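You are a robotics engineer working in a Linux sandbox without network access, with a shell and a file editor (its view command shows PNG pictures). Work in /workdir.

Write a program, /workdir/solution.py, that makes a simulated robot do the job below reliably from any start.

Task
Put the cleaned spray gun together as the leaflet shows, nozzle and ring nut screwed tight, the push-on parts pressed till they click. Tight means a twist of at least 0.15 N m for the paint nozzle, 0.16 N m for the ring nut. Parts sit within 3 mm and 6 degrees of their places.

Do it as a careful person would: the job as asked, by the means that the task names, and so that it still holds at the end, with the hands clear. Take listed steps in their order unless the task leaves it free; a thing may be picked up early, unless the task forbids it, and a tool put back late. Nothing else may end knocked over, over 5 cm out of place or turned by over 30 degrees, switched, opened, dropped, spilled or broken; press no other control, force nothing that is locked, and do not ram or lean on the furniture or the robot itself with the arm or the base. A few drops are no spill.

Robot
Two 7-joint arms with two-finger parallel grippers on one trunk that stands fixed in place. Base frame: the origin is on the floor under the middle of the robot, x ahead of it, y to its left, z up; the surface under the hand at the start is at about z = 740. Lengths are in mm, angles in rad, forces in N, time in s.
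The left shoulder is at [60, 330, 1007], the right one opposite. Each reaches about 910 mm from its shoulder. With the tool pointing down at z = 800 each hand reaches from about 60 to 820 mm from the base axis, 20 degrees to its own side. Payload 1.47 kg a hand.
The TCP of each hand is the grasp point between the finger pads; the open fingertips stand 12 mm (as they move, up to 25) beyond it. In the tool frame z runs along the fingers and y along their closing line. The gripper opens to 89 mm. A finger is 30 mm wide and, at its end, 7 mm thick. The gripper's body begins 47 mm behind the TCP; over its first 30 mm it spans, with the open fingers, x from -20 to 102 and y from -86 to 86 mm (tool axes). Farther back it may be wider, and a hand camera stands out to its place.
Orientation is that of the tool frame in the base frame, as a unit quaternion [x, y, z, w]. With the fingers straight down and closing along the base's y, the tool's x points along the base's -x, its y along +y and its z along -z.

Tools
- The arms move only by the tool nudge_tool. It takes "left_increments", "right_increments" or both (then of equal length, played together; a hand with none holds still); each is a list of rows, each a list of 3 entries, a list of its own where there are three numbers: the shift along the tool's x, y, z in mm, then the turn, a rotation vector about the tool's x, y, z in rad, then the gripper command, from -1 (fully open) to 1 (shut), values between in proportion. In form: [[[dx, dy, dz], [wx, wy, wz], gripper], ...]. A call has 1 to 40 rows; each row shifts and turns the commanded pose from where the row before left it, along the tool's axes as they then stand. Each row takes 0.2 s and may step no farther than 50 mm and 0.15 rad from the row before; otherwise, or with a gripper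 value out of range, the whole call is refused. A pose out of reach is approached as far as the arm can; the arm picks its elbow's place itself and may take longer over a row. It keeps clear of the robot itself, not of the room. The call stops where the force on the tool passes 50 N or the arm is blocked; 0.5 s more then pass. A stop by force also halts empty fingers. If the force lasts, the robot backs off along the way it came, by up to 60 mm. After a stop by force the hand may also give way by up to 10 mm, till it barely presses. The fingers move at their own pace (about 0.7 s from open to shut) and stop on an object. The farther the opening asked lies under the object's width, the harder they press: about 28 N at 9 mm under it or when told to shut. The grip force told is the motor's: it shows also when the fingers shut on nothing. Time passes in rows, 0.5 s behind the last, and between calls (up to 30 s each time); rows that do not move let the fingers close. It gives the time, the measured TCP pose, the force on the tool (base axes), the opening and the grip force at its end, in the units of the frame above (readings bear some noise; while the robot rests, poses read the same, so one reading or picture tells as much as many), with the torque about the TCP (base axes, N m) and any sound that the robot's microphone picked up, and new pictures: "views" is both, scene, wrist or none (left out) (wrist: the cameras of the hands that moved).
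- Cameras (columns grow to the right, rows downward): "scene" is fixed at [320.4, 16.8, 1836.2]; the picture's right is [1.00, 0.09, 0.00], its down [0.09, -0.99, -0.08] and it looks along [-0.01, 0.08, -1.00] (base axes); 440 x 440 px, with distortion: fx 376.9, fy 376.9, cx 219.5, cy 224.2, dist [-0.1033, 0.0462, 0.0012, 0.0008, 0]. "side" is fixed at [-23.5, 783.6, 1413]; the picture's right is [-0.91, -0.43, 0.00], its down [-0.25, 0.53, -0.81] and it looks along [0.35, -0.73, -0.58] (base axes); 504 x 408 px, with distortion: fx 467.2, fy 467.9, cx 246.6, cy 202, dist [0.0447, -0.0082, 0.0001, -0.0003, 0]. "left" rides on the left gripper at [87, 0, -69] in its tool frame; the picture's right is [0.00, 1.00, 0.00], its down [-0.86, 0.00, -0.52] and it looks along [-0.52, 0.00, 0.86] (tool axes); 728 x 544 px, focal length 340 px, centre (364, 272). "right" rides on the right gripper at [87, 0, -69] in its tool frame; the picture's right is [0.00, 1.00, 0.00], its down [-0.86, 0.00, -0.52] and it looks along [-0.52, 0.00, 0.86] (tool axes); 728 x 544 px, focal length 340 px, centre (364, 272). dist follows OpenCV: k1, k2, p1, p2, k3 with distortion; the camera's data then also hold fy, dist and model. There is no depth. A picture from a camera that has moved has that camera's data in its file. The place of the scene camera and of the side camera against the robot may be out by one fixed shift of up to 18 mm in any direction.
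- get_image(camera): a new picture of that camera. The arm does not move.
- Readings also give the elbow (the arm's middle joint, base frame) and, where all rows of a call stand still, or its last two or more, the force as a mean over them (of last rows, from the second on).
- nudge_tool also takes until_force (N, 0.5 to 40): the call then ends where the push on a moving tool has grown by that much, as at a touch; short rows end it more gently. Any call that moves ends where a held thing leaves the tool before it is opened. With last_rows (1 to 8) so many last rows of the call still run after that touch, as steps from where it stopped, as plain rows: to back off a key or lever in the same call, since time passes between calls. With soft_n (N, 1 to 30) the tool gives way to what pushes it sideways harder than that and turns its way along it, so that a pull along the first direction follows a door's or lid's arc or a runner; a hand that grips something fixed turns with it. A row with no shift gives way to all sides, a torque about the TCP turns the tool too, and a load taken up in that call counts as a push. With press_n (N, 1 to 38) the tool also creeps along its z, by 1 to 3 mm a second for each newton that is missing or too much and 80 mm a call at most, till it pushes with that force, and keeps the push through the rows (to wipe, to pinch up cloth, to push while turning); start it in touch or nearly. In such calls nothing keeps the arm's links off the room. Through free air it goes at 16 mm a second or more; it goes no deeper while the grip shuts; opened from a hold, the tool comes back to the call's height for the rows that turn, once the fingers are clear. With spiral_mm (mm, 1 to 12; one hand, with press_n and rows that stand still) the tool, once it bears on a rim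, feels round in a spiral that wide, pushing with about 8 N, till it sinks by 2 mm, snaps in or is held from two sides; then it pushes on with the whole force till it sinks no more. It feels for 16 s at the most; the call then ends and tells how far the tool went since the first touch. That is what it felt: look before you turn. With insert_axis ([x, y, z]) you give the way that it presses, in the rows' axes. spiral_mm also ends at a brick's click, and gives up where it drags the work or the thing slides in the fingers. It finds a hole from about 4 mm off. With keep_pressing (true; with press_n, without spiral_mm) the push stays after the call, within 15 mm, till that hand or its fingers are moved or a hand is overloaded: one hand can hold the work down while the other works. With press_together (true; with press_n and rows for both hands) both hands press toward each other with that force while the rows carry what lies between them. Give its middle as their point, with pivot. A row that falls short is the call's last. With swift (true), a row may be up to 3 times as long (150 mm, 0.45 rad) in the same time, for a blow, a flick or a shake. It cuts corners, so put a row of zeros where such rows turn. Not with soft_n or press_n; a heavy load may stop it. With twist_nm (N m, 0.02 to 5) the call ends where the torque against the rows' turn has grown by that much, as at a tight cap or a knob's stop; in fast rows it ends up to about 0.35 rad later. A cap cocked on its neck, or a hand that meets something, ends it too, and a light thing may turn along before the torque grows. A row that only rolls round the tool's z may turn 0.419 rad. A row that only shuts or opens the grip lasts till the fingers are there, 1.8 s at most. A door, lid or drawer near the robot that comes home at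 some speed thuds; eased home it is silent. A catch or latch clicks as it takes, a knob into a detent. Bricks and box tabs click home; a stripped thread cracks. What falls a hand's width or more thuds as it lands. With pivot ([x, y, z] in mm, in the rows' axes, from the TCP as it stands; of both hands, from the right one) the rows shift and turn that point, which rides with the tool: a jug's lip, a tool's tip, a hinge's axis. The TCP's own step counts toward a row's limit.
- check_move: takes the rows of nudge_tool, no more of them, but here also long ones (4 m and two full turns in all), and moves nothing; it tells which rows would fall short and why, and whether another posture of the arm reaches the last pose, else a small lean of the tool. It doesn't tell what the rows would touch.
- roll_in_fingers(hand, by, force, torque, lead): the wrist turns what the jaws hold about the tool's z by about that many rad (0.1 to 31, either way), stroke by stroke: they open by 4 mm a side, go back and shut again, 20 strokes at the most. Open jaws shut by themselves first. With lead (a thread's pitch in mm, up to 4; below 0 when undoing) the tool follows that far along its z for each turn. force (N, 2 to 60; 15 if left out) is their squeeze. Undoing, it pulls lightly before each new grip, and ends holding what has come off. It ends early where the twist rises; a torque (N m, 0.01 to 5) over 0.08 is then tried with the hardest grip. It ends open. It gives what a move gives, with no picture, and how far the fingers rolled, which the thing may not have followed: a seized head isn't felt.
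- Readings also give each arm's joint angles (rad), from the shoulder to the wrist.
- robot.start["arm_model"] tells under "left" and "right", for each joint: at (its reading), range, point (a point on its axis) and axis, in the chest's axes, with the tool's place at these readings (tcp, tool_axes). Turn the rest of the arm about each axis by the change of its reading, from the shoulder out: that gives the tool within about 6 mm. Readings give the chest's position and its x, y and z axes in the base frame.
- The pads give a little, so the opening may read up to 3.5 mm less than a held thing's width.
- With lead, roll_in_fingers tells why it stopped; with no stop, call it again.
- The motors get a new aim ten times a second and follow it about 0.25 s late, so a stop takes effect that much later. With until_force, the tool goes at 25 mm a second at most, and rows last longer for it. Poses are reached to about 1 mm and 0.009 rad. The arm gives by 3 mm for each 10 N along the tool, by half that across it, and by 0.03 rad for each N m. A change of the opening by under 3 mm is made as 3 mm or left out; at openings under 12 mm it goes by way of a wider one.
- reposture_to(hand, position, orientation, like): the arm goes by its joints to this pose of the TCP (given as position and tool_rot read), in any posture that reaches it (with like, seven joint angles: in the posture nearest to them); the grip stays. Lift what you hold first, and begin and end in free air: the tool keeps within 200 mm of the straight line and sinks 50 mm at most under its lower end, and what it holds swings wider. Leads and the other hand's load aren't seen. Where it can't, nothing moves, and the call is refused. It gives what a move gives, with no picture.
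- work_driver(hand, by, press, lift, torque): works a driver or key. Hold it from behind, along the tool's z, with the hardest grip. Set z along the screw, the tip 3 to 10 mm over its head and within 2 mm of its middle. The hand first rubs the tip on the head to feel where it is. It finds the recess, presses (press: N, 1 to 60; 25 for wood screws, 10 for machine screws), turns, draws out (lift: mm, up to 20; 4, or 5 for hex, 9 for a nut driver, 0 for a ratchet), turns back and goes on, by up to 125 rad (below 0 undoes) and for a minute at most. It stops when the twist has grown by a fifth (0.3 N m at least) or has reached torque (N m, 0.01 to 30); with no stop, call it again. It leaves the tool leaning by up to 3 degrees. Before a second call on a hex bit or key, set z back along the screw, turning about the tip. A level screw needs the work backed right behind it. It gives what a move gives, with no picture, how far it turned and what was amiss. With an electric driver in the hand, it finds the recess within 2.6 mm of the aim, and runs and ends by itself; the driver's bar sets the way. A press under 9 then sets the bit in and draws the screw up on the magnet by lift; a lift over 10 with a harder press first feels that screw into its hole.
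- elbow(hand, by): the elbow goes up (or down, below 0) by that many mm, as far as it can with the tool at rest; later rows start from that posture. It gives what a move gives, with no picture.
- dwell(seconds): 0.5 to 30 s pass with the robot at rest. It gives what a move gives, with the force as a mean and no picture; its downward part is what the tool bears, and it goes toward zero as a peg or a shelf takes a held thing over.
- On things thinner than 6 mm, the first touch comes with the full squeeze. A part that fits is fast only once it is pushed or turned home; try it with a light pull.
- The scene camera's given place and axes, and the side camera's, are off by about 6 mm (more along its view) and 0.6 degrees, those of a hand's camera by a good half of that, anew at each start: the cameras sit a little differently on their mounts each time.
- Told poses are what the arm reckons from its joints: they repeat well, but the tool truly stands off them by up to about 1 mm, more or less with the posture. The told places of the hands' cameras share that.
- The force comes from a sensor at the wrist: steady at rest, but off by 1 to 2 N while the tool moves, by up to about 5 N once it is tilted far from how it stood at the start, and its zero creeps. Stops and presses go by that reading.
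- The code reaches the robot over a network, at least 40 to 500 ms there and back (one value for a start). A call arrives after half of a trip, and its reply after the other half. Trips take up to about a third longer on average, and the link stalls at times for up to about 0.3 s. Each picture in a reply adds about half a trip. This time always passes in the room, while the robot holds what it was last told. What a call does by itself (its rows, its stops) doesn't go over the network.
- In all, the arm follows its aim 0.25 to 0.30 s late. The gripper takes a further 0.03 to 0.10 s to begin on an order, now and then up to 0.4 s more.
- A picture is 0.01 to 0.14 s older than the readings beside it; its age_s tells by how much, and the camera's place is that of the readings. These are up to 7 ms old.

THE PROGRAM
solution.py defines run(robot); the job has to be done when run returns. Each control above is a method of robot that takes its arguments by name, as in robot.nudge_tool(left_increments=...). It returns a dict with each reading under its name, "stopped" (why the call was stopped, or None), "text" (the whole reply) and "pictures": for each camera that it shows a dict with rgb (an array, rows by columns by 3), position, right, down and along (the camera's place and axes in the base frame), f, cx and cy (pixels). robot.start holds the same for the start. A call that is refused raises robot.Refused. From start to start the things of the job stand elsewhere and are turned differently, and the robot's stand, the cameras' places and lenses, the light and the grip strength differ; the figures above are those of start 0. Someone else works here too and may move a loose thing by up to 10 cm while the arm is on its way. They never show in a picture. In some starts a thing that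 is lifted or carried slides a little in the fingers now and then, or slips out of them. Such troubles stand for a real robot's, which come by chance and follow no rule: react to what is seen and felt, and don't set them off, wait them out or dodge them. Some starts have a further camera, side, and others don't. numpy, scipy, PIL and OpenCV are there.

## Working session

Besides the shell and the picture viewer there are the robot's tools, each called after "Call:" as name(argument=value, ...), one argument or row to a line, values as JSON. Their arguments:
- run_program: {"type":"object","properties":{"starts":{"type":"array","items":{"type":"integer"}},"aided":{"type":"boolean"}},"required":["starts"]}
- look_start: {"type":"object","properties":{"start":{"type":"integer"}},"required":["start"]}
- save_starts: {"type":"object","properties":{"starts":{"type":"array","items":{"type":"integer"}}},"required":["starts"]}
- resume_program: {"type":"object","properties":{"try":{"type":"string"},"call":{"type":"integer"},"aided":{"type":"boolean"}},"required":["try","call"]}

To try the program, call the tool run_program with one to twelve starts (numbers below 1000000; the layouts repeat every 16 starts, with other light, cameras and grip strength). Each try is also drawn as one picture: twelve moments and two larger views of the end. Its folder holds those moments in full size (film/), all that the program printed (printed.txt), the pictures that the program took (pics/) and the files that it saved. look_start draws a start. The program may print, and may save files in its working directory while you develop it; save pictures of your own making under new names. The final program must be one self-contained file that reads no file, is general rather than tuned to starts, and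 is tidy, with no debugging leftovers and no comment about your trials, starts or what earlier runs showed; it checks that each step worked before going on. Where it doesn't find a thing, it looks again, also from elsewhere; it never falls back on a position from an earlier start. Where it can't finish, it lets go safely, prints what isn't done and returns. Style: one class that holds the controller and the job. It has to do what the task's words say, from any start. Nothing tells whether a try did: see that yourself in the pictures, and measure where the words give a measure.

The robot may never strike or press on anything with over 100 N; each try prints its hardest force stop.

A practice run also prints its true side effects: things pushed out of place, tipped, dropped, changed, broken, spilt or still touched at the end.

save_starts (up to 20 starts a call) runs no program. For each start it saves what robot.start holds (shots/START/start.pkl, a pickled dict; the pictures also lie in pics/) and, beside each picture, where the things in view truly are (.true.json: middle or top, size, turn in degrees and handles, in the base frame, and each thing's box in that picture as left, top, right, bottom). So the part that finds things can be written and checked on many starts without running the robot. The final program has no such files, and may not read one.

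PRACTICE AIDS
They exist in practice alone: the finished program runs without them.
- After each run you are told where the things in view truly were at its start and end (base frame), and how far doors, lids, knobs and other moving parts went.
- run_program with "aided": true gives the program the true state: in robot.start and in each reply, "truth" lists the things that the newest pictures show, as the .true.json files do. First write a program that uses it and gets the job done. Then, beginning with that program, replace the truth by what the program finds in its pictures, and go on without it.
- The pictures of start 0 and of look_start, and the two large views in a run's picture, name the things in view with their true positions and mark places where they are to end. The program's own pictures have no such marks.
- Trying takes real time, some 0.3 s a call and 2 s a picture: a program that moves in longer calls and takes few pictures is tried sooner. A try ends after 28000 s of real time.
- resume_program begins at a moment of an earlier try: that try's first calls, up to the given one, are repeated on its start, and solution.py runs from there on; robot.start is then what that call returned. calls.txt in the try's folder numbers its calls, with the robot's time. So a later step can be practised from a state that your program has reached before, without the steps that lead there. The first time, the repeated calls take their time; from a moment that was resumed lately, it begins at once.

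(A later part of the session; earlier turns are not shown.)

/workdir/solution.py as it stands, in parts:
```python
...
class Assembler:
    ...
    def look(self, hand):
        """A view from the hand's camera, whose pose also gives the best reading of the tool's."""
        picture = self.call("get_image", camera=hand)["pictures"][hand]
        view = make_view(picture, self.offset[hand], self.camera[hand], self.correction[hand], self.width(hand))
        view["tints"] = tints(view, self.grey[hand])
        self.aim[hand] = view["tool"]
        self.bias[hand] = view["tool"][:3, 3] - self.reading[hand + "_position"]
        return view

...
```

```bash
cd /workdir; cat src/i_handling.py
```

```text
    # ------------------------------------------------------------ taking and holding

    def approach(self, hand, name, tool, width):
        """Come up to a grasp, looking at the part on the way; gives the grasp as the part really lies."""
        pose = planned = self.loose[name]
        views = [self.overlook(hand, middle_of(name, pose))]
        self.watch(views[0], pose[:3, 3])
        self.grip(hand, width)
        for back in (HOVER, 25):
            self.go(hand, self.route(hand, backed(tool, back)) if back == HOVER else [backed(tool, back)])
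            views.append(self.look(hand))
            self.watch(views[-1], pose[:3, 3])
            starts = pose, sweep(PARTS[name].shape, pose, views, 7.5, self.cover(name))[0]
            found = [self.locate(name, start, views) for start in starts]
            if name not in REVERSIBLE and name not in DARK_BAND:
                other_way, score = self.locate(name, reversed_pose(name, found[1][0]), views)
                found.append((other_way, score - 0.02))
            self.loose[name] = max(found, key=lambda item: item[1])[0]
            tool, pose = onto(pose, self.loose[name]) @ tool, self.loose[name]
            if norm(pose[:3, 3] - planned[:3, 3]) > 5 or angle_between(pose[:3, 2], planned[:3, 2]) > 0.15:
                raise Setback("it doesn't lie as planned")
        return tool

    def pick(self, name):
        """Take a loose part, if need be in a hold that only serves to lay it down another way."""
        part, pose = PARTS[name], self.loose[name]
        free = not self.in_holder(name, pose) and not self.over_its_seat(name, pose)
        plan = None if free and self.times_missed(name, pose) == 2 else self.plan_pick(name)
        if plan is None and free:
            return self.drag_out(name)
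        if plan is None:
            self.miss(name, pose)
            raise Setback("there is no way to take it")
        hand, tool, held, direct = plan
        self.loose[name] = tool @ held
        lift = self.lift(name, tool, self.loose[name], packed(self.obstacles(name) + self.floor()))[1]
        if self.over_its_seat(name, self.loose[name]):
            self.take_over(hand)
            self.grip(hand, part.width + 10)
            self.go(hand, self.route(hand, backed(tool, HOVER)) + [backed(tool, 20)])
        else:
            tool = self.approach(hand, name, tool, part.width + 10)
        if not self.move(hand, [tool], 4, until_force=3):
            self.miss(name, self.loose[name])
            raise Setback("the fingers met something")
        self.close_on(hand, name, held)
        self.tries = 3 * direct
        if not self.move(hand, [shifted(self.aim[hand], by) for by in lift], 3 if name == SEAL else 12):
            raise Setback("it can't be lifted")
        self.held_in(self.look(hand))

    def drag_out(self, name):
        """Draw a part that can't be gripped where it lies into the open, with the fingertips on top of it."""
        points = apply(self.loose[name], skin(name))
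        top = points[points[:, 2] > points[:, 2].max() - 1].mean(0)
        cost, hand, tool = self.from_above(HANDS, name, top, 0)
        by = self.way_out(name, tool) if cost < 50 else None
        if by is not None:
            tool = shifted(tool, (self.approach(hand, name, tool, 0) - tool)[:3, 3])
        pose = self.loose[name]
        self.miss(name, pose)
        if by is None:
            raise Setback("there is no way to take it")
        if not self.move(hand, [shifted(tool, 4 * UP), shifted(tool, -np.ptp(points[:, 2]) * UP)], 1.5, until_force=2):
            self.shift(hand, -1.2 * UP)
            print('   pressing', self.force(hand), self.aim[hand][2, 3] - tool[2, 3], by)
            self.move(hand, [shifted(self.aim[hand], by)], 3, until_force=15)
            self.strayed[name] = shifted(pose, by)
        self.move(hand, [backed(self.aim[hand], 6), backed(self.aim[hand], RETREAT)], 5)

    def close_on(self, hand, name, held):
        """Grip a part and see how it sits, while the floor still vouches for its height."""
        part = PARTS[name]
        for width in (part.width - 4.5,) if name == SEAL else (part.width - 3, 0):
            self.grip(hand, width)
        view = self.look(hand)
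        expected = inv(view["tool"]) @ self.loose[name]
        grip, axis = np.mean(part.zone) * UP, expected[:3, 2]
        middle = apply(expected, grip) * (1, 0, 1) + apply(held, grip) * (0, 1, 0)
        squared = axis * ((0, 1, 0) if abs(held[1, 2]) > 0.7 else (1, name == SEAL, 1))
        expected = frame(middle, swing(axis, squared)) @ frame(turn=turn_of(expected)) @ frame(-grip)
        cover = self.cover(name)
        pose = fit(part.shape, view["tool"] @ expected, [view], (1, 0.5, 0.05, 0.005, 0.005, 0.02), cover,
                   axes=view["tool"][:3, :3])
        pose = inv(view["tool"]) @ pose
        self.hold = Hold(name, pose, *self.in_fingers(name, pose, view, cover))
        del self.loose[name]
        self.check_grip()

    def check_grip(self):
        """Give the held part up if it has left the fingers."""
        if self.width(self.hand) < 2.5 or self.reading[self.hand + "_grasp_force"] < 2:
            hold, self.hold = self.hold, None
            self.miss(hold.name, self.tool(self.hand) @ hold.pose)
            raise Setback("it isn't in the fingers")

    def in_fingers(self, name, guess, view, cover=()):
        """A held part's pose in the tool frame as one view gives it, and the view's support for that."""
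        shape, axes = PARTS[name].shape, view["tool"][:3, :3]
        leeway = 2, 0.5, 2, 0.1 if name == SEAL else 0.01, 0.15, 0.1 if name == CAP else 0.02
        starts = view["tool"] @ guess, slide(shape, view["tool"] @ guess, view, 10, axes[:, 0], cover)[0]
        fits = [fit(shape, start, [view], leeway, cover, (5, 4, 3, 2, 1.5, 1.5), axes, starts[0]) for start in starts]
        return max(((inv(view["tool"]) @ pose, support(shape, pose, [view], cover)[0]) for pose in fits),
                   key=lambda item: item[1])

    def held_in(self, view):
        """Where the held part is; follows it if the view shows that it has slid in the fingers."""
        self.check_grip()
        hold = self.hold
        name, part, cover = hold.name, PARTS[hold.name], self.cover(hold.name)
        stayed = support(part.shape, view["tool"] @ hold.seen, [view], cover)[0]
        seen, score = self.in_fingers(name, hold.seen, view, cover)
        if score < min(0.3, 0.7 * hold.score):
            grip = apply(hold.seen, np.mean(part.zone) * UP)
            guesses = [frame(grip + (x, 0, z), (0, turn, 0)) @ frame(-grip) @ hold.seen
                       for x in (-8, 0, 8) for z in (-8, 0, 8) for turn in radians(np.arange(-30, 31, 15))]
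            slid = [slide(part.shape, view["tool"] @ guess, view, 14, view["tool"][:3, 0], cover) for guess in guesses]
            fits = [self.in_fingers(name, inv(view["tool"]) @ pose, view, cover)
                    for pose, _ in sorted(slid, key=lambda item: -item[1])[:4]]
            best = max(fits, key=lambda item: item[1])
            seen, score = best if best[1] > max(score + 0.12, 0.38) else (seen, score)
        print('   track stayed %.2f score %.2f' % (stayed, score))
        if score > stayed + 0.06:
            self.hold = Hold(name, seen @ inv(hold.seen) @ hold.pose, seen, hold.score)
        return view["tool"] @ self.hold.pose

    def let_go(self, hand):
        """Open the fingers and draw back."""
        name, pose = self.hold.name, self.tool(hand) @ self.hold.pose
        self.grip(hand, max(PARTS[name].width, self.width(hand)) + (7 if name == GASKET else 9))
        self.hold, self.strayed[name] = None, pose
        self.move(hand, [backed(self.aim[hand], RETREAT)], 15)

    def lay_down(self, hand):
        """Set the held part down on a free spot."""
        name = self.hold.name
        spot = self.free_spot(name)
        ways = (tool for _, tool in islice(self.layings(hand, name, self.hold.pose, spot), 12)
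                if self.reachable(hand, self.route(hand, tool)))
        as_it_is = frame(turn=turn_of(self.aim[hand]))
        lowest = min(apply(as_it_is @ self.hold.pose, skin(name))[:, 2].min(), -30)
        tool = next(ways, shifted(as_it_is, spot - lowest * UP))
        self.travel(hand, shifted(tool, 25 * UP))
        pose = self.held_in(self.look(hand))
        gap = min(apply(pose, skin(name))[:, 2].min() - spot[2], 60)
        self.move(hand, [shifted(self.aim[hand], -(gap + 15) * UP)], 1.5, until_force=3)
        self.let_go(hand)
        self.laid_down = True

    # ------------------------------------------------------------ putting on

    def seat_in(self, view, name, load):
        """The seat of a part as a view shows the gun; the stem's is wherever the spring has come to stand."""
        shape, cover = list(GUN), placed(GUN_REST, self.gun) + load
        for other, pose in self.fitted.items():
            if other == TUBE:
                shape += placed(PARTS[other].shape, PARTS[other].seat)
            else:
                cover += placed(PARTS[other].shape, pose)
        gun = fit(shape, self.gun, [view], (1, 1, 0.2, 0.002, 0.002, 0.002), cover, (4, 3, 2, 1.5))
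        seat = gun @ PARTS[name].seat
        if name == "valve stem":
            top = apply(self.fitted["valve spring"], length_of("valve spring") * UP)
            seat = shifted(seat, (top - self.gun[:3, 3]) * (1, 1, 0))
        return seat

    def bring(self, hand):
        """Carry the held part to its seat's axis."""
        name, part = self.hold.name, PARTS[self.hold.name]
        axis = (self.gun @ part.seat)[:3, 2]
        for _, tool in islice(self.seatings(hand, name, self.hold.pose), 12):
            goal = shifted(tool, (part.lead + 16 - part.short) * axis)
            if self.reachable(hand, self.route(hand, goal) + [tool, backed(tool, RETREAT + 15)]):
                return self.travel(hand, goal)
        self.lay_down(hand)
        raise Setback("it can't be put on as it is held")

    def line_up(self, hand):
        """Set the held part square to its seat and just clear of the gun; gives the seat."""
        name, part, planned = self.hold.name, PARTS[self.hold.name], self.hold.pose
        for _ in range(5):
            view = self.look(hand)
            pose = self.held_in(view)
            if angle_between(planned[:3, 2], self.hold.pose[:3, 2]) > 0.2 and name != SEAL:
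                raise Setback("it has turned in the fingers")
            seat = self.seat_in(view, name, placed(part.shape, pose))
            goal = seat @ frame((0, 0, part.lead + 4))
            if name == GASKET:    # it is hung on a little high, so that the finger clears the flange
                goal = shifted(goal, max(PINCH[2, 3] + 0.5 - self.hold.pose[2, 3], 0.5) * -view["tool"][:3, 2])
            correction = onto(pose, goal)
            if name == CAP:
                yaw = wrap(turn_of(inv(goal) @ correction @ pose)[2], np.pi)
                correction = goal @ frame(turn=-yaw * UP) @ inv(goal) @ correction
            self.go(hand, [correction @ self.aim[hand]])
            if norm(goal[:3, 3] - pose[:3, 3]) < 1.0:
                break
        return seat

    def height(self, hand, seat):
        """How far the held part is over its seat."""
        return (inv(seat) @ self.tool(hand) @ self.hold.pose)[2, 3]

    def insert(self, hand, seat):
        """Lead the held part in till it bears, feeling for the way where it lands on a rim; tells whether it is in."""
        name, part, axis = self.hold.name, PARTS[self.hold.name], seat[:3, 2]
        goal = shifted(self.aim[hand], (part.short - 2 - self.height(hand, seat)) * axis)
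        self.move(hand, [goal], 1.0, until_force=3 if name == SEAL else 7)
        self.held_in(self.look(hand))
        if self.height(hand, seat) > part.guided:
            self.call("nudge_tool", **{hand + "_increments": self.rows(hand, [np.eye(4)] * 3)}, press_n=10,
                      spiral_mm=4, insert_axis=(-axis @ self.aim[hand][:3, :3]).tolist())
            pose = self.held_in(self.look(hand))
            if name == TUBE:
                self.move(hand, [onto(pose, frame(pose[:3, 3], turn_of(seat))) @ self.aim[hand]], 2)
        print('   inserted to %.1f of' % self.height(hand, seat), part.guided, self.force(hand))
        return self.height(hand, seat) <= part.guided

    def push(self, hand, way, force):
        """Push along a direction, step by step, till a click or the force is reached, and ease off."""
        start, at, unloaded = self.aim[hand], self.tool(hand)[:3, 3], self.force(hand)
        gone = 0.0
        for _ in range(25):
            if self.clicked or (unloaded - self.force(hand)) @ way > force or gone > 9 or not self.shift(hand, 1.3 * way):
                break
            gone = (self.tool(hand)[:3, 3] - at) @ way
        print('   pushed %.1f' % gone, self.force(hand), self.clicked)
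        self.move(hand, [shifted(start, (gone - 0.5) * way)], 5)

    def put_on(self, hand):
        """Put the held part on the gun and see that it sits there, or lay it down if this hold won't do."""
        name = self.hold.name
        if not self.tries:
            return self.lay_down(hand)
        self.tries -= 1
        if name != SEAL:
            self.bring(hand)
        seat = self.line_up(hand)
        went_on = self.insert(hand, seat)
        if went_on and name in (TUBE, STRAINER):
            self.push(hand, -seat[:3, 2], 26)
            went_on = self.clicked or self.tries < 2
        if not went_on and not self.clicked:
            self.move(hand, [shifted(self.aim[hand], (PARTS[name].lead + 12 - self.height(hand, seat)) * seat[:3, 2])], 5)
            raise Setback("it doesn't go on")
        self.let_go(hand)
        self.check_seat(hand, name, leeway_of(name))

    def on_seat(self, name, views):
        """The pose on or askew over its seat in which the views show a part best, their support, and the seat."""
        part, cover, coloured = PARTS[name], self.cover(name), TINTS[name] is not GREY and name not in DARK_BAND
        seat = self.seat_in(views[0], name, placed(part.shape, self.gun @ part.seat))
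        play = 1.5 if name in SLACK else 0.4
        starts = [seat @ frame(height * UP) for height in np.arange(0, max(part.guided, leeway_of(name)) + 6, 3.0)]
        starts += [horns_found(seat, views)] if name == CAP else []
        poses = [fit(part.shape, start, views, (play, play, 3, 0.04, 0.04, 0.1), cover, axes=seat[:3, :3])
                 for start in starts]
        for pose in askew(name, seat, views) if coloured and len(views) > 1 else []:
            for _ in range(2):
                pose = fit(part.shape, pose, views, (1.5, 1.5, 2, 0.1, 0.1, 0.1), cover)
            poses.append(pose)
        due = {"valve spring": 0.45, STRAINER: 0.1}.get(name, 0.6)
        scores = [support(part.shape, pose, views, cover)[0] - 0.003 * (inv(seat) @ pose)[2, 3]
                  - 0.8 * max(due - colour_share(name, pose, views, cover), 0) for pose in poses]
        return poses[np.argmax(scores)], max(scores), seat

    def check_seat(self, hand, name, leeway):
        """See that a part is on its seat, or no more than the leeway over it; in doubt, look from two more sides."""
        views = [self.look(hand)]
        while True:
            pose, score, seat = self.on_seat(name, views)
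            miss = inv(seat) @ pose
            height, tilt = middle_of(name, miss)[2] - length_of(name) / 2, np.degrees(angle_between(miss[:3, 2], UP))
            print('  seat', name, 'score %.2f height %.1f tilt %.1f' % (score, height, tilt), miss[:2, 3], 'yaw', np.degrees(turn_of(miss)[2]).round(1))
            sits = is_seated(name, miss, leeway)
            if len(views) > 1 or sits and score > 0.42 and name != SEAL:
                break
            views += self.views_round(hand, middle_of(name, seat))
        self.fitted.pop(name, None)
        self.strayed.pop(name, None)
        if score > 0.3 and sits:
            self.fitted[name] = pose
            return
        (self.loose if score > 0.36 else self.strayed)[name] = pose
        raise Setback("it doesn't sit in its place")

    def views_round(self, hand, point):
        """Two slanting views of a point on the gun, from either side."""
        views = []
        for azimuth in self.bearing(hand, pointing_down(point, 0)) + radians([-65, 65]):
            tool = pointing_down(point, azimuth) @ frame((0, 0, -70))
            self.travel(hand, raised(tool, self.gun[2, 3] + 215))
            self.grip(hand, OPEN)
            views.append(self.look(hand))
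        return views

    # ------------------------------------------------------------ the seal
    # A grip squashes it flat unless something stands in its hole, and then it keeps its shape.

    def pick_seal(self):
        """Take the seal on from where it is: from its peg to the bench, from there to the stem, then to its seat."""
        pose = self.loose[SEAL]
        if self.over_its_seat(SEAL, pose):
            return self.pick(SEAL)
        middle = middle_of(SEAL, pose)
        floor = middle - distances(packed(self.floor()), middle[None], 30)[0] * UP
        cost, hand, tool = self.from_above(HANDS, SEAL, floor, 41)
        if cost < 50 and abs(pose[2, 2]) > 0.98 and middle[2] - floor[2] > 1 and not self.in_holder(SEAL, pose):
            self.thread_seal(hand, tool)
        else:
            self.free_seal(pose)

    def free_seal(self, pose):
        """Move the seal to a level place near by, in a grip too light to squash it."""
        middle, axis = middle_of(SEAL, pose), pose[:3, 2] * np.sign(pose[2, 2])
        slope = axis if axis[2] < 0.98 else self.gun[:3, 0]
        _, hand, tool = self.from_above(HANDS, SEAL, middle - 3.5 * UP, 39, np.arctan2(slope[1], slope[0]) + (0, np.pi))
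        self.approach(hand, SEAL, tool, 39)
        tool = shifted(tool, middle_of(SEAL, self.loose[SEAL]) - middle)
        solids, floor = packed(self.obstacles(SEAL) + placed(HOLDERS + SCREWS, self.gun)), packed(self.floor())
        options = []
        for step in np.vstack([42 * circle(18), 65 * circle(18)]):
            around = (middle + step) * (1, 1, 0) + 22 * circle(18) + (self.gun[2, 3] + 40) * UP
            heights = 40 - distances(floor, around, 45)
            goal = shifted(tool, step + (self.gun[2, 3] + heights.max() + 5 - middle[2]) * UP)
            room = clearance(solids, [goal, shifted(tool, step / 2 + 12 * UP)], 41)
            options.append((min(crowding(room), 50) + 5 * np.ptp(heights) + norm(step) / 15, len(options), goal))
        goal = min(options)[2]
        self.move(hand, [tool], 4, until_force=3)
        asked = 31.0
        for _ in range(8):
            self.grip(hand, asked)
            force = self.reading[hand + "_grasp_force"]
            if 0.25 < force < 1.5:
                break
            asked += 0.25 if force > 1 else -0.3
            self.grip(hand, 37)
        lifted = shifted(self.aim[hand], 6 * UP)
        if self.move(hand, [lifted], 2):
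            self.move(hand, [raised(goal, lifted[2, 3]), goal], 12)
        self.strayed[SEAL] = shifted(self.loose.pop(SEAL), self.tool(hand)[:3, 3] - tool[:3, 3])
        self.grip(hand, 39)
        self.move(hand, [backed(self.aim[hand], RETREAT)], 15)

    def thread_seal(self, hand, tool):
        """Take the seal off the bench in a firm grip, and let it go round the tip of the stem."""
        middle = middle_of(SEAL, self.loose[SEAL])
        self.approach(hand, SEAL, tool, 41)
        tool = shifted(tool, middle_of(SEAL, self.loose[SEAL]) - middle)
        self.move(hand, [shifted(tool, 4 * UP)], 4, until_force=3)
        self.move(hand, [shifted(self.aim[hand], -7 * UP)], 0.6, until_force=2)
        self.look(hand)
        print('   touched', self.aim[hand][2, 3] - tool[2, 3], self.force(hand))
        self.move(hand, [shifted(self.aim[hand], (fingertip(SQUASHED) - fingertip(41) + 0.2) * UP)])
        self.grip(hand, SQUASHED - 2.5)
        held = frame((0, 0, fingertip(SQUASHED)), (np.pi, 0, 0))
        self.hold, self.tries = Hold(SEAL, held, held, 0.0), 0
        del self.loose[SEAL]
        self.move(hand, [shifted(self.aim[hand], 10 * UP)], 2)
        self.check_grip()
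        tip = apply(self.fitted["valve stem"], length_of("valve stem") * UP)
        tool = self.from_above([hand], SEAL, tip - 2.5 * UP, SQUASHED)[2]
        self.travel(hand, shifted(tool, 15 * UP))
        self.check_grip()
        self.move(hand, [tool], 3)
        self.let_go(hand)

    # ------------------------------------------------------------ making fast

    def over_seat(self, hand, name, height, width):
        """A tool pose whose fingers end at a height on the part's axis; beside a level axis they hang down."""
        seat = self.gun @ PARTS[name].seat
        point, axis = apply(seat, height * UP), seat[:3, 2]
        if axis[2] < 0.5:
            return pointing_down(point + 15 * axis + (fingertip(width) - 7) * UP, np.arctan2(axis[1], axis[0]))
        return self.from_above([hand], name, point, width)[2]

    def press(self, hand, name, force):
        """Press a part home with the fingers."""
        axis, width = (self.gun @ PARTS[name].seat)[:3, 2], PUSH_ON[name]
        tool = self.over_seat(hand, name, length_of(name) + leeway_of(name) + 3, width)
        self.grip(hand, width)
        self.travel(hand, tool)
        self.look(hand)
        self.move(hand, [tool, shifted(tool, -(leeway_of(name) + 5) * axis)], 1.0, until_force=2.5)
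        self.push(hand, -axis, force)
        self.move(hand, [shifted(self.aim[hand], 6 * axis)], 5)
        self.move(hand, [backed(self.aim[hand], RETREAT)], 15)
        self.grip(hand, max(width, PARTS[name].width + 9))

    def screw(self, hand, name):
        """Turn a threaded part down till it is tight."""
        part, pitch = PARTS[name], PITCH[name]
        height = (inv(self.gun @ part.seat) @ self.fitted[name])[2, 3]
        tool = self.over_seat(hand, name, height + max(part.ledge[0], 1.5), part.width + 14)
        tool = shifted(tool, (fingertip(part.width) - fingertip(part.width + 14)) * UP)
        self.grip(hand, part.width + 14)
        self.travel(hand, backed(tool, RETREAT))
        seat = self.seat_in(self.look(hand), name, [])
        self.go(hand, [shifted(tool, seat[:3, 3] - (self.gun @ part.seat)[:3, 3])])
        tight = False
        for _ in range(3):
            reply = self.call("roll_in_fingers", hand=hand, by=14, force=15, torque=TIGHT, lead=pitch)
            tight = "rose to the torque" in str(reply["stopped"])
            if reply["stopped"]:
                break
        self.look(hand)
        self.opening[hand] = part.width + 14
        self.move(hand, [backed(self.aim[hand], RETREAT)], 15)
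        if not tight:
            raise Setback("it doesn't get tight")

    def make_fast(self, hand, name):
        """Click or screw a part home, as its kind asks; one that won't click is taken off again."""
        if name == SEAL:
            self.press(hand, name, 6)
        elif name in PUSH_ON:
            for _ in range(2):
                if not self.clicked:
                    self.press(hand, name, 32)
            if not self.clicked:
                self.check_seat(hand, name, leeway_of(name))
                self.loose[name] = self.fitted.pop(name)
                raise Setback("it doesn't click")
        elif name in PITCH:
            self.screw(hand, name)
        else:
            return
        self.check_seat(hand, name, 2.0)
```

```bash
cd /workdir; grep -v '^look\|^   watch\|^   candidate' runs/050_start55/log.txt 2>/dev/null | sed -n 1,140p | cut -c1-200; ls runs/050_start55 | head
```

```text
===== cup gasket t=1039 real=0
CHECKPOINT gasket 494 1040.2
move left True [ 474.53  108.63 1070.  ] [ 0.7   0.9  -0.43] [0.  0.2 0.3]   
  plan cup gasket right direct True lean 0 az 0 held [ 0.    2.5  49.58] [ 0. -1.  0.] 1.7s
move right True [ 485.19 -168.24  955.83] [-0.04  0.15 -0.2 ] [-0.7 -0.4 -0.1]   
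grip right 14.2 14.4 0.0 [-0.6 -0.4  0.1]
move right True [ 523.89 -167.34  885.14] [ 0.61  0.13 -0.09] [-0.2  0.2  0. ]   
move right True [ 523.84 -168.49  850.18] [-0.09 -0.39  0.02] [-0.2  0.2  0.2]   
move right True [ 523.9  -167.42  825.15] [-0.43  0.03 -0.1 ] [-0.3  0.  -0.1] {'until_force': 3}  
  CMP located cup gasket err [ 0.9  -2.39  0.61] tilt est 92.0 true 90.0
grip right 1.2 5.2 26.6 [-0.2  0.   0.2]
grip right 0 5.2 27.0 [-0.2  0.2  0.3]
  CMP gripped w=5.2 s0=0.54 cup gasket err [ 1.18 -2.75  0.63] tilt est 91.9 true 90.0
move right True [ 523.59 -167.3   905.18] [0.1  0.35 0.  ] [-0.1  0.3 -0.1]   
   track stayed 0.64 score 0.68
  CMP held w=5.2 s0=0.54 cup gasket err [ 1.24 -2.76  0.51] tilt est 91.8 true 90.0
grip right 0 0.0 22.9 [-0.1  0.1  0. ]
  DROPPED at [  17.57 -163.17  154.02]
TRUTH cup gasket [  19.03 -174.01   28.4 ] foot/top [-5. 63.] tilt 90 yaw -76.0
SETBACK cup gasket (drop)
grip right 13.2 12.8 0.0 [-0.3 -0.1  0.2]
move right True [493.54 -53.81 924.63] [-0.29 -0.16 -0.2 ] [-0.4 -0.5  0.1]   
  SEARCH ['cup gasket']
move right True [ 405.07 -134.17  955.83] [0.27 0.41 0.3 ] [-0.6 -0.4 -0.2]   
grip right 88.8 88.8 0.0 [-0.4 -0.5 -0.1]
move right True [535.07 -54.17 955.83] [ 0.1  -0.05  0.54] [-0.5 -0.2 -0.2]   
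move right True [405.07  25.83 955.83] [-0.21 -1.04 -0.91] [-0.7 -0.4  0.1]   
  plan cup gasket right direct True lean 0 az 104 held [ 0.    2.5  49.58] [ 0. -1.  0.] 1.0s
move right True [456.73 -65.91 955.83] [-0.07  0.47  0.07] [-0.3 -0.4 -0.1]   
grip right 14.2 14.4 0.1 [-0.4 -0.6 -0.2]
move right True [496.11 -65.75 879.13] [ 0.29  0.23 -0.06] [-0.1  0.2  0.2]   
move right True [496.27 -65.69 844.15] [-0.65  0.56 -0.2 ] [ 0.2  0.1 -0.4]   
move right True [495.84 -65.54 819.5 ] [ 0.25 -0.84 -0.09] [0.  0.2 0. ] {'until_force': 3}  
  CMP located cup gasket err [ 0.61 -0.6   0.92] tilt est 89.5 true 90.0
grip right 1.2 4.8 26.2 [-0.2  0.2  0. ]
grip right 0 4.8 25.6 [-0.2  0.2  0. ]
  CMP gripped w=4.8 s0=0.48 cup gasket err [0.55 0.05 1.91] tilt est 89.9 true 90.0
move right True [496.5  -66.49 886.51] [-0.43  0.59  0.2 ] [ 0.   0.3 -0.3]   
   track stayed 0.51 score 0.49
  CMP held w=4.8 s0=0.48 cup gasket err [0.98 0.06 1.91] tilt est 89.5 true 90.0
move right True [477.98   6.76 890.2 ] [-0.06 -0.    0.1 ] [ 0.  -0.1 -0.1]   
   track stayed 0.61 score 0.62
  CMP held w=4.8 s0=0.48 cup gasket err [-0.4  -1.3   1.78] tilt est 90.2 true 89.0
move right True [477.59  18.66 890.36] [ 0.76 -0.15 -0.09] [-0.1  0.  -0.3]   
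   track stayed 0.59 score 0.60
  CMP held w=4.8 s0=0.48 cup gasket err [-0.11 -1.32  1.87] tilt est 90.2 true 89.0
move right True [477.38  18.63 890.47] [-0.03 -0.06 -0.  ] [-0.2  0.   0.1]   
move right True [477.37  29.22 890.49] [-0.93  0.74  0.78] [-0.2  0.1  0.8] {'until_force': 7}  
SETBACK cup gasket it isn't in the fingers
   >> nudge_tool stopped in row 1 (right hand): the held thing left the tool; the commanded pose is now the measured one
move right True [476.99  29.89 920.97] [ 0.36 -0.06 -0.1 ] [-0.2  0.1 -0.2]   
move right True [476.12  17.41 900.61] [ 0.53 -0.08 -0.54] [-0.3 -0.1  0.2]   
grip right 88.8 88.8 0.0 [-0.4  0.1  0.1]
  TRUE seat miss [-1.09 -3.71 -1.6 ] tilt 90 yaw 1.0
  seat cup gasket score 0.61 height 4.8 tilt 0.4 [ 0.04 -0.27] yaw -0.0
grip right 46 46.0 0.0 [-0.1 -0.1  0.3]
move right True [476.14   2.21 856.77] [-0.49 -0.57  0.44] [-0.1 -0.3  0.4]   
   >> nudge_tool stopped in row 19 (right hand): the force on the tool changed by as much as was asked; the commanded pose now lies on the row's line, as far along as the tool got
move right False [476.12  19.41 856.77] [ 0.45 -1.78 -0.43] [ 0.  -0.5  0.2] {'until_force': 2.5} stopped in row 19 (right hand): the force on the tool changed by as much as was asked; the commanded p
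   pushed 0.4 [-10.7 -32.9  10.8] False
   >> nudge_tool stopped in row 4 (right hand): the held thing left the tool; the commanded pose is now the measured one
move right True [476.56  17.53 856.34] [ 0.3  0.  -0.1] [-0.6 -1.1  0.1]   
move right True [476.57  11.53 856.34] [0.69 0.2  0.  ] [-0.3  0.   0.1]   
move right True [476.57  11.41 901.34] [-0.21 -0.77 -0.5 ] [ 0.2  0.1 -0.5]   
grip right 46 46.0 0.1 [-0.2  0.   0. ]
grip right 46 46.0 0.1 [-0.1  0.  -0.1]
move right True [476.14   2.21 856.77] [-0.08 -0.08  0.27] [0.1 0.2 0.1]   
   >> nudge_tool stopped in row 19 (right hand): the force on the tool changed by as much as was asked; the commanded pose now lies on the row's line, as far along as the tool got
move right False [476.12  19.41 856.77] [ 0.54 -2.1  -0.6 ] [-0.3 -0.8 -0.1] {'until_force': 2.5} stopped in row 19 (right hand): the force on the tool changed by as much as was asked; the commanded p
   pushed 0.5 [-11.5 -35.2  12.9] False
   >> nudge_tool stopped in row 4 (right hand): the held thing left the tool; the commanded pose is now the measured one
move right True [476.66  17.32 856.17] [-0.3 -0.2 -0.2] [-0.1  0.3  0.2]   
move right True [476.67  11.32 856.17] [-0.01  0.1  -0.3 ] [0.  0.  0.1]   
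move right True [476.6   11.51 901.16] [ 0.45 -0.39  0.1 ] [-0.2  0.1  0.1]   
grip right 46 46.0 0.0 [-0.1  0.   0.1]
  TRUE seat miss [-1.09  1.29 -1.6 ] tilt 90 yaw 0.0
  seat cup gasket score 0.67 height 0.3 tilt 0.4 [ 0.28 -0.24] yaw -0.0
SETBACK cup gasket it doesn't click
move right True [476.35  11.65 931.43] [-0.75 -0.13  0.1 ] [-0.8 -0.3  0.1]   
  plan: none 0.2s
SETBACK cup gasket there is no way to take it
move right True [476.35  11.45 961.43] [0.34 0.27 0.6 ] [-0.2 -0.1  0.1]   
move right True [476.12  17.41 900.61] [-0.03  0.71 -0.19] [-0.3  0.1  0. ]   
grip right 88.8 88.8 0.1 [-0.2  0.2 -0.1]
  TRUE seat miss [-1.09  1.29 -1.6 ] tilt 90 yaw 0.0
  seat cup gasket score 0.67 height 0.3 tilt 0.4 [ 0.24 -0.28] yaw 0.0
grip right 46 45.6 0.0 [-0.3  0.   0.2]
move right True [476.14   2.21 856.77] [-0.13  0.69  0.11] [-0.1  0.1  0.2]   
   >> nudge_tool stopped in row 19 (right hand): the force on the tool changed by as much as was asked; the commanded pose now lies on the row's line, as far along as the tool got
move right False [476.12  19.41 856.77] [ 0.38 -2.32  0.4 ] [ 0.2 -0.5  0.2] {'until_force': 2.5} stopped in row 19 (right hand): the force on the tool changed by as much as was asked; the commanded p
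   pushed 0.8 [-11.1 -33.3  12.3] False
   >> nudge_tool stopped in row 4 (right hand): the held thing left the tool; the commanded pose is now the measured one
move right True [476.49  17.4  857.17] [ 0.  -0.4  0.3] [-0.5 -1.  -0.3]   
move right True [476.5   11.4  857.17] [-0.11 -0.2   0.1 ] [-0.4  0.2 -0.1]   
move right True [476.44  11.46 902.17] [-0.65  0.34  0.3 ] [-0.2  0.3  0. ]   
grip right 46 45.6 0.0 [-0.3  0.  -0.1]
grip right 46 45.6 0.0 [-0.2  0.1 -0.1]
move right True [476.14   2.21 856.77] [ 0.15 -0.12  0.1 ] [-0.6 -0.2  0.2]   
   >> nudge_tool stopped in row 19 (right hand): the force on the tool changed by as much as was asked; the commanded pose now lies on the row's line, as far along as the tool got
move right False [476.12  19.41 856.77] [ 0.16 -2.02  0.3 ] [ 0.  -0.4 -0.1] {'until_force': 2.5} stopped in row 19 (right hand): the force on the tool changed by as much as was asked; the commanded p
   pushed 0.5 [-11.3 -33.9  12.8] False
   >> nudge_tool stopped in row 4 (right hand): the held thing left the tool; the commanded pose is now the measured one
move right True [476.28  17.4  857.07] [-0.6 -0.2 -0.2] [-0.1 -0.2  0. ]   
move right True [476.29  11.4  857.07] [-0.51  0.3  -0.4 ] [-0.4 -0.2  0.2]   
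move right True [476.22  11.46 902.07] [ 0.05 -0.16 -0.2 ] [0.  0.1 0. ]   
grip right 46 45.6 0.1 [-0.2  0.2 -0.1]
  TRUE seat miss [-1.09  1.29 -1.6 ] tilt 90 yaw 0.0
  seat cup gasket score 0.67 height 0.5 tilt 0.4 [ 0.34 -0.23] yaw 0.0
SETBACK cup gasket it doesn't click
move right True [476.37  11.32 932.29] [0.03 0.3  0.1 ] [0.  0.2 0.1]   
  plan: none 0.2s
SETBACK cup gasket there is no way to take it
move right True [476.67  11.41 962.17] [-0.09 -0.31  0.1 ] [-0.1  0.1  0.1]   
move right True [476.12  17.41 900.61] [-0.23 -0.52  0.05] [-0.3  0.   0.1]   
grip right 88.8 88.8 0.1 [-0.2 -0.2  0.1]
  TRUE seat miss [-1.09  1.29 -1.6 ] tilt 90 yaw 0.0
  seat cup gasket score 0.67 height 0.5 tilt 0.3 [ 0.32 -0.23] yaw 0.0
grip right 46 46.0 0.0 [-0.3  0.1  0.1]
move right True [476.14   2.21 856.77] [ 0.15 -0.03  0.19] [-0.1  0.1  0.1]   
   >> nudge_tool stopped in row 19 (right hand): the force on the tool changed by as much as was asked; the commanded pose now lies on the row's line, as far along as the tool got
move right False [476.12  19.41 856.77] [ 0.65 -1.92  0.1 ] [-0.1 -0.7  0. ] {'until_force': 2.5} stopped in row 19 (right hand): the force on the tool changed by as much as was asked; the commanded p
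   pushed 0.3 [ -9.6 -33.1  12.1] False
   >> nudge_tool stopped in row 4 (right hand): the held thing left the tool; the commanded pose is now the measured one
move right True [476.77  17.3  856.87] [ 0.1  0.1 -0.1] [-0.7 -0.9  0.3]   
move right True [476.78  11.3  856.87] [ 0.09  0.4  -0.1 ] [-0.2  0.   0.1]   
move right True [476.71  11.36 901.87] [0.15 0.34 0.  ] [-0.2  0.2 -0.1]   
grip right 46 46.0 0.0 [-0.3  0.1  0. ]
grip right 46 46.0 0.0 [-0.1  0.2 -0.2]
move right True [476.14   2.21 856.77] [ 0.83 -0.22 -0.1 ] [-0.2  0.2 -0.1]   
   >> nudge_tool stopped in row 19 (right hand): the force on the tool changed by as much as was asked; the commanded pose now lies on the row's line, as far along as the tool got
move right False [476.12  19.41 856.77] [-0.75 -2.23 -0.21] [ 0.1 -0.5 -0.1] {'until_force': 2.5} stopped in row 19 (right hand): the force on the tool changed by as much as was asked; the commanded p
   pushed 0.6 [-11.2 -35.2  11.7] False
move right True [475.36  17.29 856.55] [-0.2 -0.1 -0.3] [ 0.5 -0.6  0.2]   
move right True [475.37  11.29 856.55] [-0.01  0.5   0.2 ] [-0.1  0.1 -0.4]   
move right True [475.31  11.35 901.55] [-0.25 -0.86  0.2 ] [ 0.1 -0.1  0.1]   
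grip right 46 46.0 0.1 [ 0.1  0.  -0.1]
  TRUE seat miss [-1.09  1.29 -1.6 ] tilt 90 yaw 0.0
  seat cup gasket score 0.67 height 0.4 tilt 0.6 [ 0.2  -0.35] yaw 0.0
SETBACK cup gasket it doesn't click
move right True [475.3   10.91 931.87] [0.24 0.79 0.  ] [-0.3  0.2  0.1]   
calls.txt
film
film.png
log.txt
my
pics
printed.txt
solution.py
```

```bash
cd /workdir; sed -n 530,600p runs/050_start55/calls.txt | tr '\n' ';' | sed 's/nudge_tool/n/g; s/get_image/IMG/g'; echo; grep -h -A1 'TRUE seat' runs/048_start5[3-9]/log.txt | grep -B1 'gasket' | head -40; tail -12 solution.py
```

```text
530 1101.3 s IMG;531 1103.1 s n;532 1103.4 s IMG;533 1106.4 s n;534 1107.7 s n;535 1108.7 s n;536 1109.0 s IMG;537 1111.5 s n;538 1111.8 s IMG;539 1112.5 s check_move;540 1116.1 s n;541 1116.5 s IMG;542 1118.0 s n;543 1118.3 s IMG;544 1119.8 s n;545 1123.0 s n;546 1123.4 s IMG;547 1124.0 s IMG;548 1125.1 s n;549 1126.3 s n;550 1134.7 s n;551 1136.4 s n;552 1136.7 s IMG;553 1138.7 s n;554 1140.4 s n;555 1140.8 s IMG;556 1145.7 s n;557 1146.8 s n;558 1147.9 s n;559 1149.0 s n;560 1150.1 s n;561 1151.2 s n;562 1152.3 s n;563 1153.4 s n;564 1154.5 s n;565 1155.6 s n;566 1156.7 s n;567 1157.8 s n;568 1158.9 s n;569 1160.0 s n;570 1161.1 s n;571 1163.0 s n;572 1164.1 s n;573 1165.3 s n;574 1167.0 s n;575 1168.1 s n;576 1169.2 s n;577 1170.9 s n;578 1171.3 s IMG;579 1176.1 s n;580 1177.2 s n;581 1178.2 s n;582 1179.3 s n;583 1180.4 s n;584 1181.5 s n;585 1182.6 s n;586 1183.7 s n;587 1184.7 s n;588 1185.8 s n;589 1187.0 s n;590 1188.1 s n;591 1189.2 s n;592 1190.3 s n;593 1191.4 s n;594 1192.5 s n;595 1194.4 s n;596 1195.5 s n;597 1196.8 s n;598 1198.2 s n;599 1199.3 s n;600 1199.7 s IMG;
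  TRUE seat miss [ 0.2  -6.46 -1.72] tilt 90 yaw -179.0
  seat cup gasket score 0.67 height 7.3 tilt 0.8 [0.08 0.02] yaw 0.0
--
  TRUE seat miss [ 0.2   1.54 -0.72] tilt 90 yaw -180.0
  seat cup gasket score 0.69 height -0.0 tilt 0.2 [ 0.03 -0.07] yaw 0.0
--
  TRUE seat miss [ 0.47 -6.21 -0.57] tilt 90 yaw 0.0
  seat cup gasket score 0.64 height 6.8 tilt 1.2 [0.09 0.09] yaw -0.0
--
  TRUE seat miss [ 0.47  0.79 -0.57] tilt 90 yaw 0.0
  seat cup gasket score 0.65 height 0.0 tilt 0.2 [0.01 0.15] yaw -0.0
--
  TRUE seat miss [-1.09 -6.71 -1.6 ] tilt 90 yaw -180.0
  seat cup gasket score 0.65 height 7.2 tilt 1.1 [0.09 0.  ] yaw 0.0
--
  TRUE seat miss [-1.09  1.29 -0.6 ] tilt 90 yaw -180.0
  seat cup gasket score 0.66 height 0.2 tilt 0.1 [0.01 0.05] yaw -0.0
--
  TRUE seat miss [-1.69 -6.69 -2.38] tilt 90 yaw -179.0
  seat cup gasket score 0.63 height 7.2 tilt 0.3 [ 0.03 -0.  ] yaw 0.0
--
  TRUE seat miss [-1.69  1.31 -1.38] tilt 90 yaw -180.0
  seat cup gasket score 0.63 height -0.1 tilt 0.2 [-0.03  0.13] yaw -0.0
--
  TRUE seat miss [ 0.3  -5.33 -2.17] tilt 90 yaw -179.0
  seat cup gasket score 0.63 height 7.3 tilt 0.4 [ 0.04 -0.01] yaw 0.0
--
  TRUE seat miss [ 0.3   1.67 -1.17] tilt 90 yaw 180.0
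  seat cup gasket score 0.66 height -0.2 tilt 0.4 [-0.05  0.21] yaw 0.0
--
  TRUE seat miss [-0.67 -9.15 -1.6 ] tilt 90 yaw 179.0
  seat cup gasket score 0.64 height 7.3 tilt 0.7 [0.08 0.  ] yaw 0.0
--
  TRUE seat miss [-0.67 -2.15 -0.6 ] tilt 90 yaw 180.0
  seat cup gasket score 0.64 height -0.2 tilt 0.3 [-0.04  0.06] yaw -0.0
--
  TRUE seat miss [-0.15 -6.41 -1.97] tilt 90 yaw -177.0
  seat cup gasket score 0.65 height 7.5 tilt 1.4 [0.06 0.04] yaw 0.0
--
  TRUE seat miss [-0.15  1.59 -0.97] tilt 90 yaw -180.0
        return r
exec(open('/workdir/tmp/full.py').read().split('def run(')[0])
def run(robot):
    j=Full(robot); j.restore('/workdir/runs/048_start55/my/ck_gasket.ck'); j.reading=dict(robot.start); h=j.hand='right'; name=GASKET; j.clicked=False
    j.loose.pop(name); j.look(h); j.opening[h]=OPEN
    axis=(j.gun@PARTS[name].seat)[:3,2]
    for back in (4,7,10):
        tool=j.over_seat(h,name,1.3,58); j.grip(h,68); j.travel(h,backed(tool,40)); j.move(h,[tool],4,until_force=3); j.grip(h,55); j.look(h); j.true(name)
        j.move(h,[shifted(j.aim[h],back*axis)],1.5,until_force=20); j.look(h); j.true(name); j.grip(h,68); j.move(h,[backed(j.aim[h],45)],15); j.look(h); j.true(name)
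        j.press(h,name,32); j.look(h); j.true(name)
        if j.clicked: break
    sys.stdout=j.out
```

Call:
resume_program(
  try="050_start55",
  call=600,
  aided=true,
)

```text
start 55: the program ran to its end; ended at 1337 s after 105 calls; force stops 0; side effects: none; picture: runs/051_start55/film.png
truly, at the start (base frame, mm): valve spring middle [313.0, -39.0, 758.0], turned 94.0 degrees; valve stem middle [353.0, 118.0, 766.0], turned 123.0 degrees; nozzle seal middle [325.0, 390.0, 757.0], turned -90.0 degrees; air baffle middle [561.0, 419.0, 752.0], turned 58.0 degrees; air cap middle [530.0, 344.0, 767.0], turned -26.0 degrees; air filter middle [633.0, 424.0, 761.0], turned 70.0 degrees; paint nozzle middle [383.0, 179.0, 754.0], turned 69.0 degrees; ring nut middle [550.0, 219.0, 760.0], turned 51.0 degrees; filter cover middle [381.0, 284.0, 756.0], turned -179.0 degrees; fan knob middle [405.0, 34.0, 748.0], turned 120.0 degrees; cup gasket middle [523.0, -167.0, 775.0], turned -180.0 degrees; suction tube middle [414.0, -160.0, 763.0], turned 0.0 degrees; tube strainer middle [331.0, -164.0, 764.0], turned 180.0 degrees
truly, at the end (base frame, mm): air cap middle [475.0, 110.0, 898.0], turned -90.0 degrees; paint nozzle middle [475.0, 110.0, 890.0], turned 41.0 degrees; ring nut middle [475.0, 110.0, 872.0], turned 25.0 degrees; filter cover middle [475.0, 170.0, 827.0], turned 136.0 degrees; fan knob middle [419.0, 110.0, 819.0], turned 135.0 degrees; cup gasket middle [475.0, 36.0, 839.0], turned -3.0 degrees; suction tube middle [414.0, -160.0, 763.0], turned 0.0 degrees; tube strainer middle [331.0, -164.0, 764.0], turned 180.0 degrees; leaflet middle [749.0, 70.0, 873.0], turned -87.0 degrees; bubble level middle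 [330.0, 610.0, 759.0], turned -90.0 degrees; paint sieve middle [410.0, 610.0, 762.0], turned -90.0 degrees; flow cup middle [510.0, 610.0, 781.0], turned -90.0 degrees
```

```bash
cd /workdir; grep -v '^look' runs/051_start55/log.txt | cut -c1-220
```

```text
grip right 68 68.0 0.1 [-0.4  0.   0. ]
move left False [ 474.53  108.63 1070.  ] [-97.2  311.1  159.17] [ 0.2 -0.1 -0.2]   [-0.206, -0.353, -0.051, 1.621, -0.017, 1.869, -0.257]
move right True [476.11  20.71 894.8 ] [-0.41 -0.39 -0.18] [-0.1 -0.1  0.1]   
move right True [476.11  20.71 854.8 ] [-0.11 -0.19 -0.28] [-0.2 -0.1  0.1] {'until_force': 3}  
grip right 55 57.2 5.0 [-0.4 -1.7  0.4]
TRUTH cup gasket [ -0.97 -73.01  98.4 ] foot/top [ 67. 132.] tilt 90 yaw 0.0
move right True [476.38  16.15 854.6 ] [-0.21  0.4   0.  ] [-0.4  0.   0.1] {'until_force': 20}  
TRUTH cup gasket [ -0.97 -77.01  99.4 ] foot/top [ 67. 132.] tilt 90 yaw -1.0
grip right 68 68.0 0.0 [-0.2  0.   0.2]
move right True [476.3   16.8  899.61] [ 0.11 -0.15  0.1 ] [-0.2  0.   0. ]   
TRUTH cup gasket [ -0.97 -77.01  98.4 ] foot/top [ 67. 132.] tilt 90 yaw 0.0
grip right 46 46.0 0.1 [0.  0.2 0.4]
move right True [476.14   2.21 856.77] [0.15 0.17 0.29] [-0.1 -0.1  0.1]   
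   >> nudge_tool stopped in row 19 (right hand): the force on the tool changed by as much as was asked; the commanded pose now lies on the row's line, as far along as the tool got
move right False [476.12  19.41 856.77] [ 0.45 -2.24  0.27] [-0.3 -0.7  0.1] {'until_force': 2.5} stopped in row 19 (right hand): the force on the tool changed by as much as was asked; the commanded pose now lies on the 
   pushed 0.6 [-11.4 -33.5  12.5] False
move right True [476.56  17.27 857.04] [-0.1 -0.1 -0.5] [ 1.1 -2.   0.1]   
   >> nudge_tool stopped in row 2 (right hand): the held thing left the tool; the commanded pose is now the measured one
move right True [476.57  11.27 857.04] [-0.61  0.1  -0.3 ] [0.1 0.  0. ]   
move right True [476.51  11.34 902.03] [0.05 0.44 0.1 ] [ 0.2 -0.1 -0.3]   
grip right 46 46.0 0.0 [ 0.  -0.1 -0.1]
TRUTH cup gasket [ -0.97 -73.01  98.4 ] foot/top [ 67. 131.] tilt 90 yaw 0.0
grip right 68 68.0 0.1 [ 0.2 -0.2 -0.2]
move right True [476.11  20.71 894.8 ] [-0.41 -0.02 -0.45] [-0.2  0.2  0. ]   
move right True [476.11  20.71 854.8 ] [-0.01 -0.32 -0.45] [-0.4 -0.2  0.3] {'until_force': 3}  
grip right 55 57.2 5.9 [-0.3 -0.1  0.2]
TRUTH cup gasket [ -0.97 -73.01  98.4 ] foot/top [ 67. 131.] tilt 90 yaw 0.0
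move right True [476.23  13.28 854.85] [ 0.39 -0.    0.4 ] [-0.3  0.1  0.1] {'until_force': 20}  
TRUTH cup gasket [  0.03 -80.01  98.4 ] foot/top [ 67. 132.] tilt 90 yaw -3.0
grip right 68 68.0 0.1 [-0.3  0.2  0.1]
move right True [476.51  13.51 899.84] [-0.4  -0.23 -0.1 ] [-0.1 -0.1 -0.3]   
TRUTH cup gasket [ -0.97 -80.01  98.4 ] foot/top [ 68. 131.] tilt 90 yaw 0.0
grip right 46 46.0 0.0 [-0.2  0.   0. ]
move right True [476.14   2.21 856.77] [-0.13 -0.32 -0.41] [-0.3  0.1  0.2]   
   >> nudge_tool stopped in row 19 (right hand): the force on the tool changed by as much as was asked; the commanded pose now lies on the row's line, as far along as the tool got
move right False [476.12  19.41 856.77] [ 0.24 -2.23  0.78] [ 0.  -1.1  0. ] {'until_force': 2.5} stopped in row 19 (right hand): the force on the tool changed by as much as was asked; the commanded pose now lies on the 
   pushed 0.6 [-11.9 -34.   12.9] False
move right True [476.36  17.28 857.55] [ 0.3  0.  -0.5] [ 1.  -2.3  0.7]   
   >> nudge_tool stopped in row 2 (right hand): the held thing left the tool; the commanded pose is now the measured one
move right True [476.37  11.28 857.55] [-0.11  0.5  -0.6 ] [-0.1  0.   0. ]   
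move right True [476.37  11.41 902.55] [-0.11  0.47 -0.2 ] [-0.3 -0.2  0.1]   
grip right 46 46.0 0.0 [-0.5  0.   0. ]
TRUTH cup gasket [ -0.97 -73.01  98.4 ] foot/top [ 68. 130.] tilt 90 yaw 0.0
grip right 68 68.0 0.2 [-0.4  0.  -0.2]
move right True [476.11  20.71 894.8 ] [ 0.26 -0.42 -0.13] [-0.1  0.1 -0.1]   
move right True [476.11  20.71 854.8 ] [-0.34 -0.62  0.37] [-0.1 -0.2  0.3] {'until_force': 3}  
grip right 55 57.6 6.0 [0.  0.  0.1]
TRUTH cup gasket [ -0.97 -73.01  98.4 ] foot/top [ 69. 129.] tilt 90 yaw 0.0
move right True [475.96  10.47 854.43] [0.58 0.5  0.  ] [-0.4  0.3  0.2] {'until_force': 20}  
TRUTH cup gasket [ -0.97 -83.01  98.4 ] foot/top [ 69. 129.] tilt 91 yaw -17.0
grip right 68 68.4 0.1 [0.  0.1 0.2]
move right True [476.48  10.8  899.21] [-0.43 -0.55  0.4 ] [-0.2 -0.1 -0.1]   
TRUTH cup gasket [ -0.97 -83.01  98.4 ] foot/top [ 69. 128.] tilt 90 yaw -9.0
grip right 46 46.4 0.1 [-0.3  0.2  0. ]
move right True [476.14   2.21 856.77] [1.1  0.66 0.27] [-0.5  0.3  0.1]   
   >> nudge_tool stopped in row 19 (right hand): the force on the tool changed by as much as was asked; the commanded pose now lies on the row's line, as far along as the tool got
move right False [476.12  19.41 856.77] [-0.84 -1.75 -0.04] [-0.2 -0.3 -0.3] {'until_force': 2.5} stopped in row 19 (right hand): the force on the tool changed by as much as was asked; the commanded pose now lies on the 
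   pushed 0.5 [-11.5 -32.4  12.5] False
   >> nudge_tool stopped in row 4 (right hand): the held thing left the tool; the commanded pose is now the measured one
move right True [475.27  17.66 856.72] [ 0.1 -0.2 -0.2] [-0.1  0.1 -0.2]   
move right True [475.28  11.66 856.72] [-0.21 -0.1  -0.3 ] [-0.3  0.4  0. ]   
move right True [475.28  11.79 901.72] [-0.71  0.07 -0.1 ] [-0.2 -0.1 -0.1]   
grip right 46 46.0 0.1 [-0.3  0.1 -0.2]
TRUTH cup gasket [ -0.97 -73.01  98.4 ] foot/top [ 70. 128.] tilt 90 yaw -3.0
```

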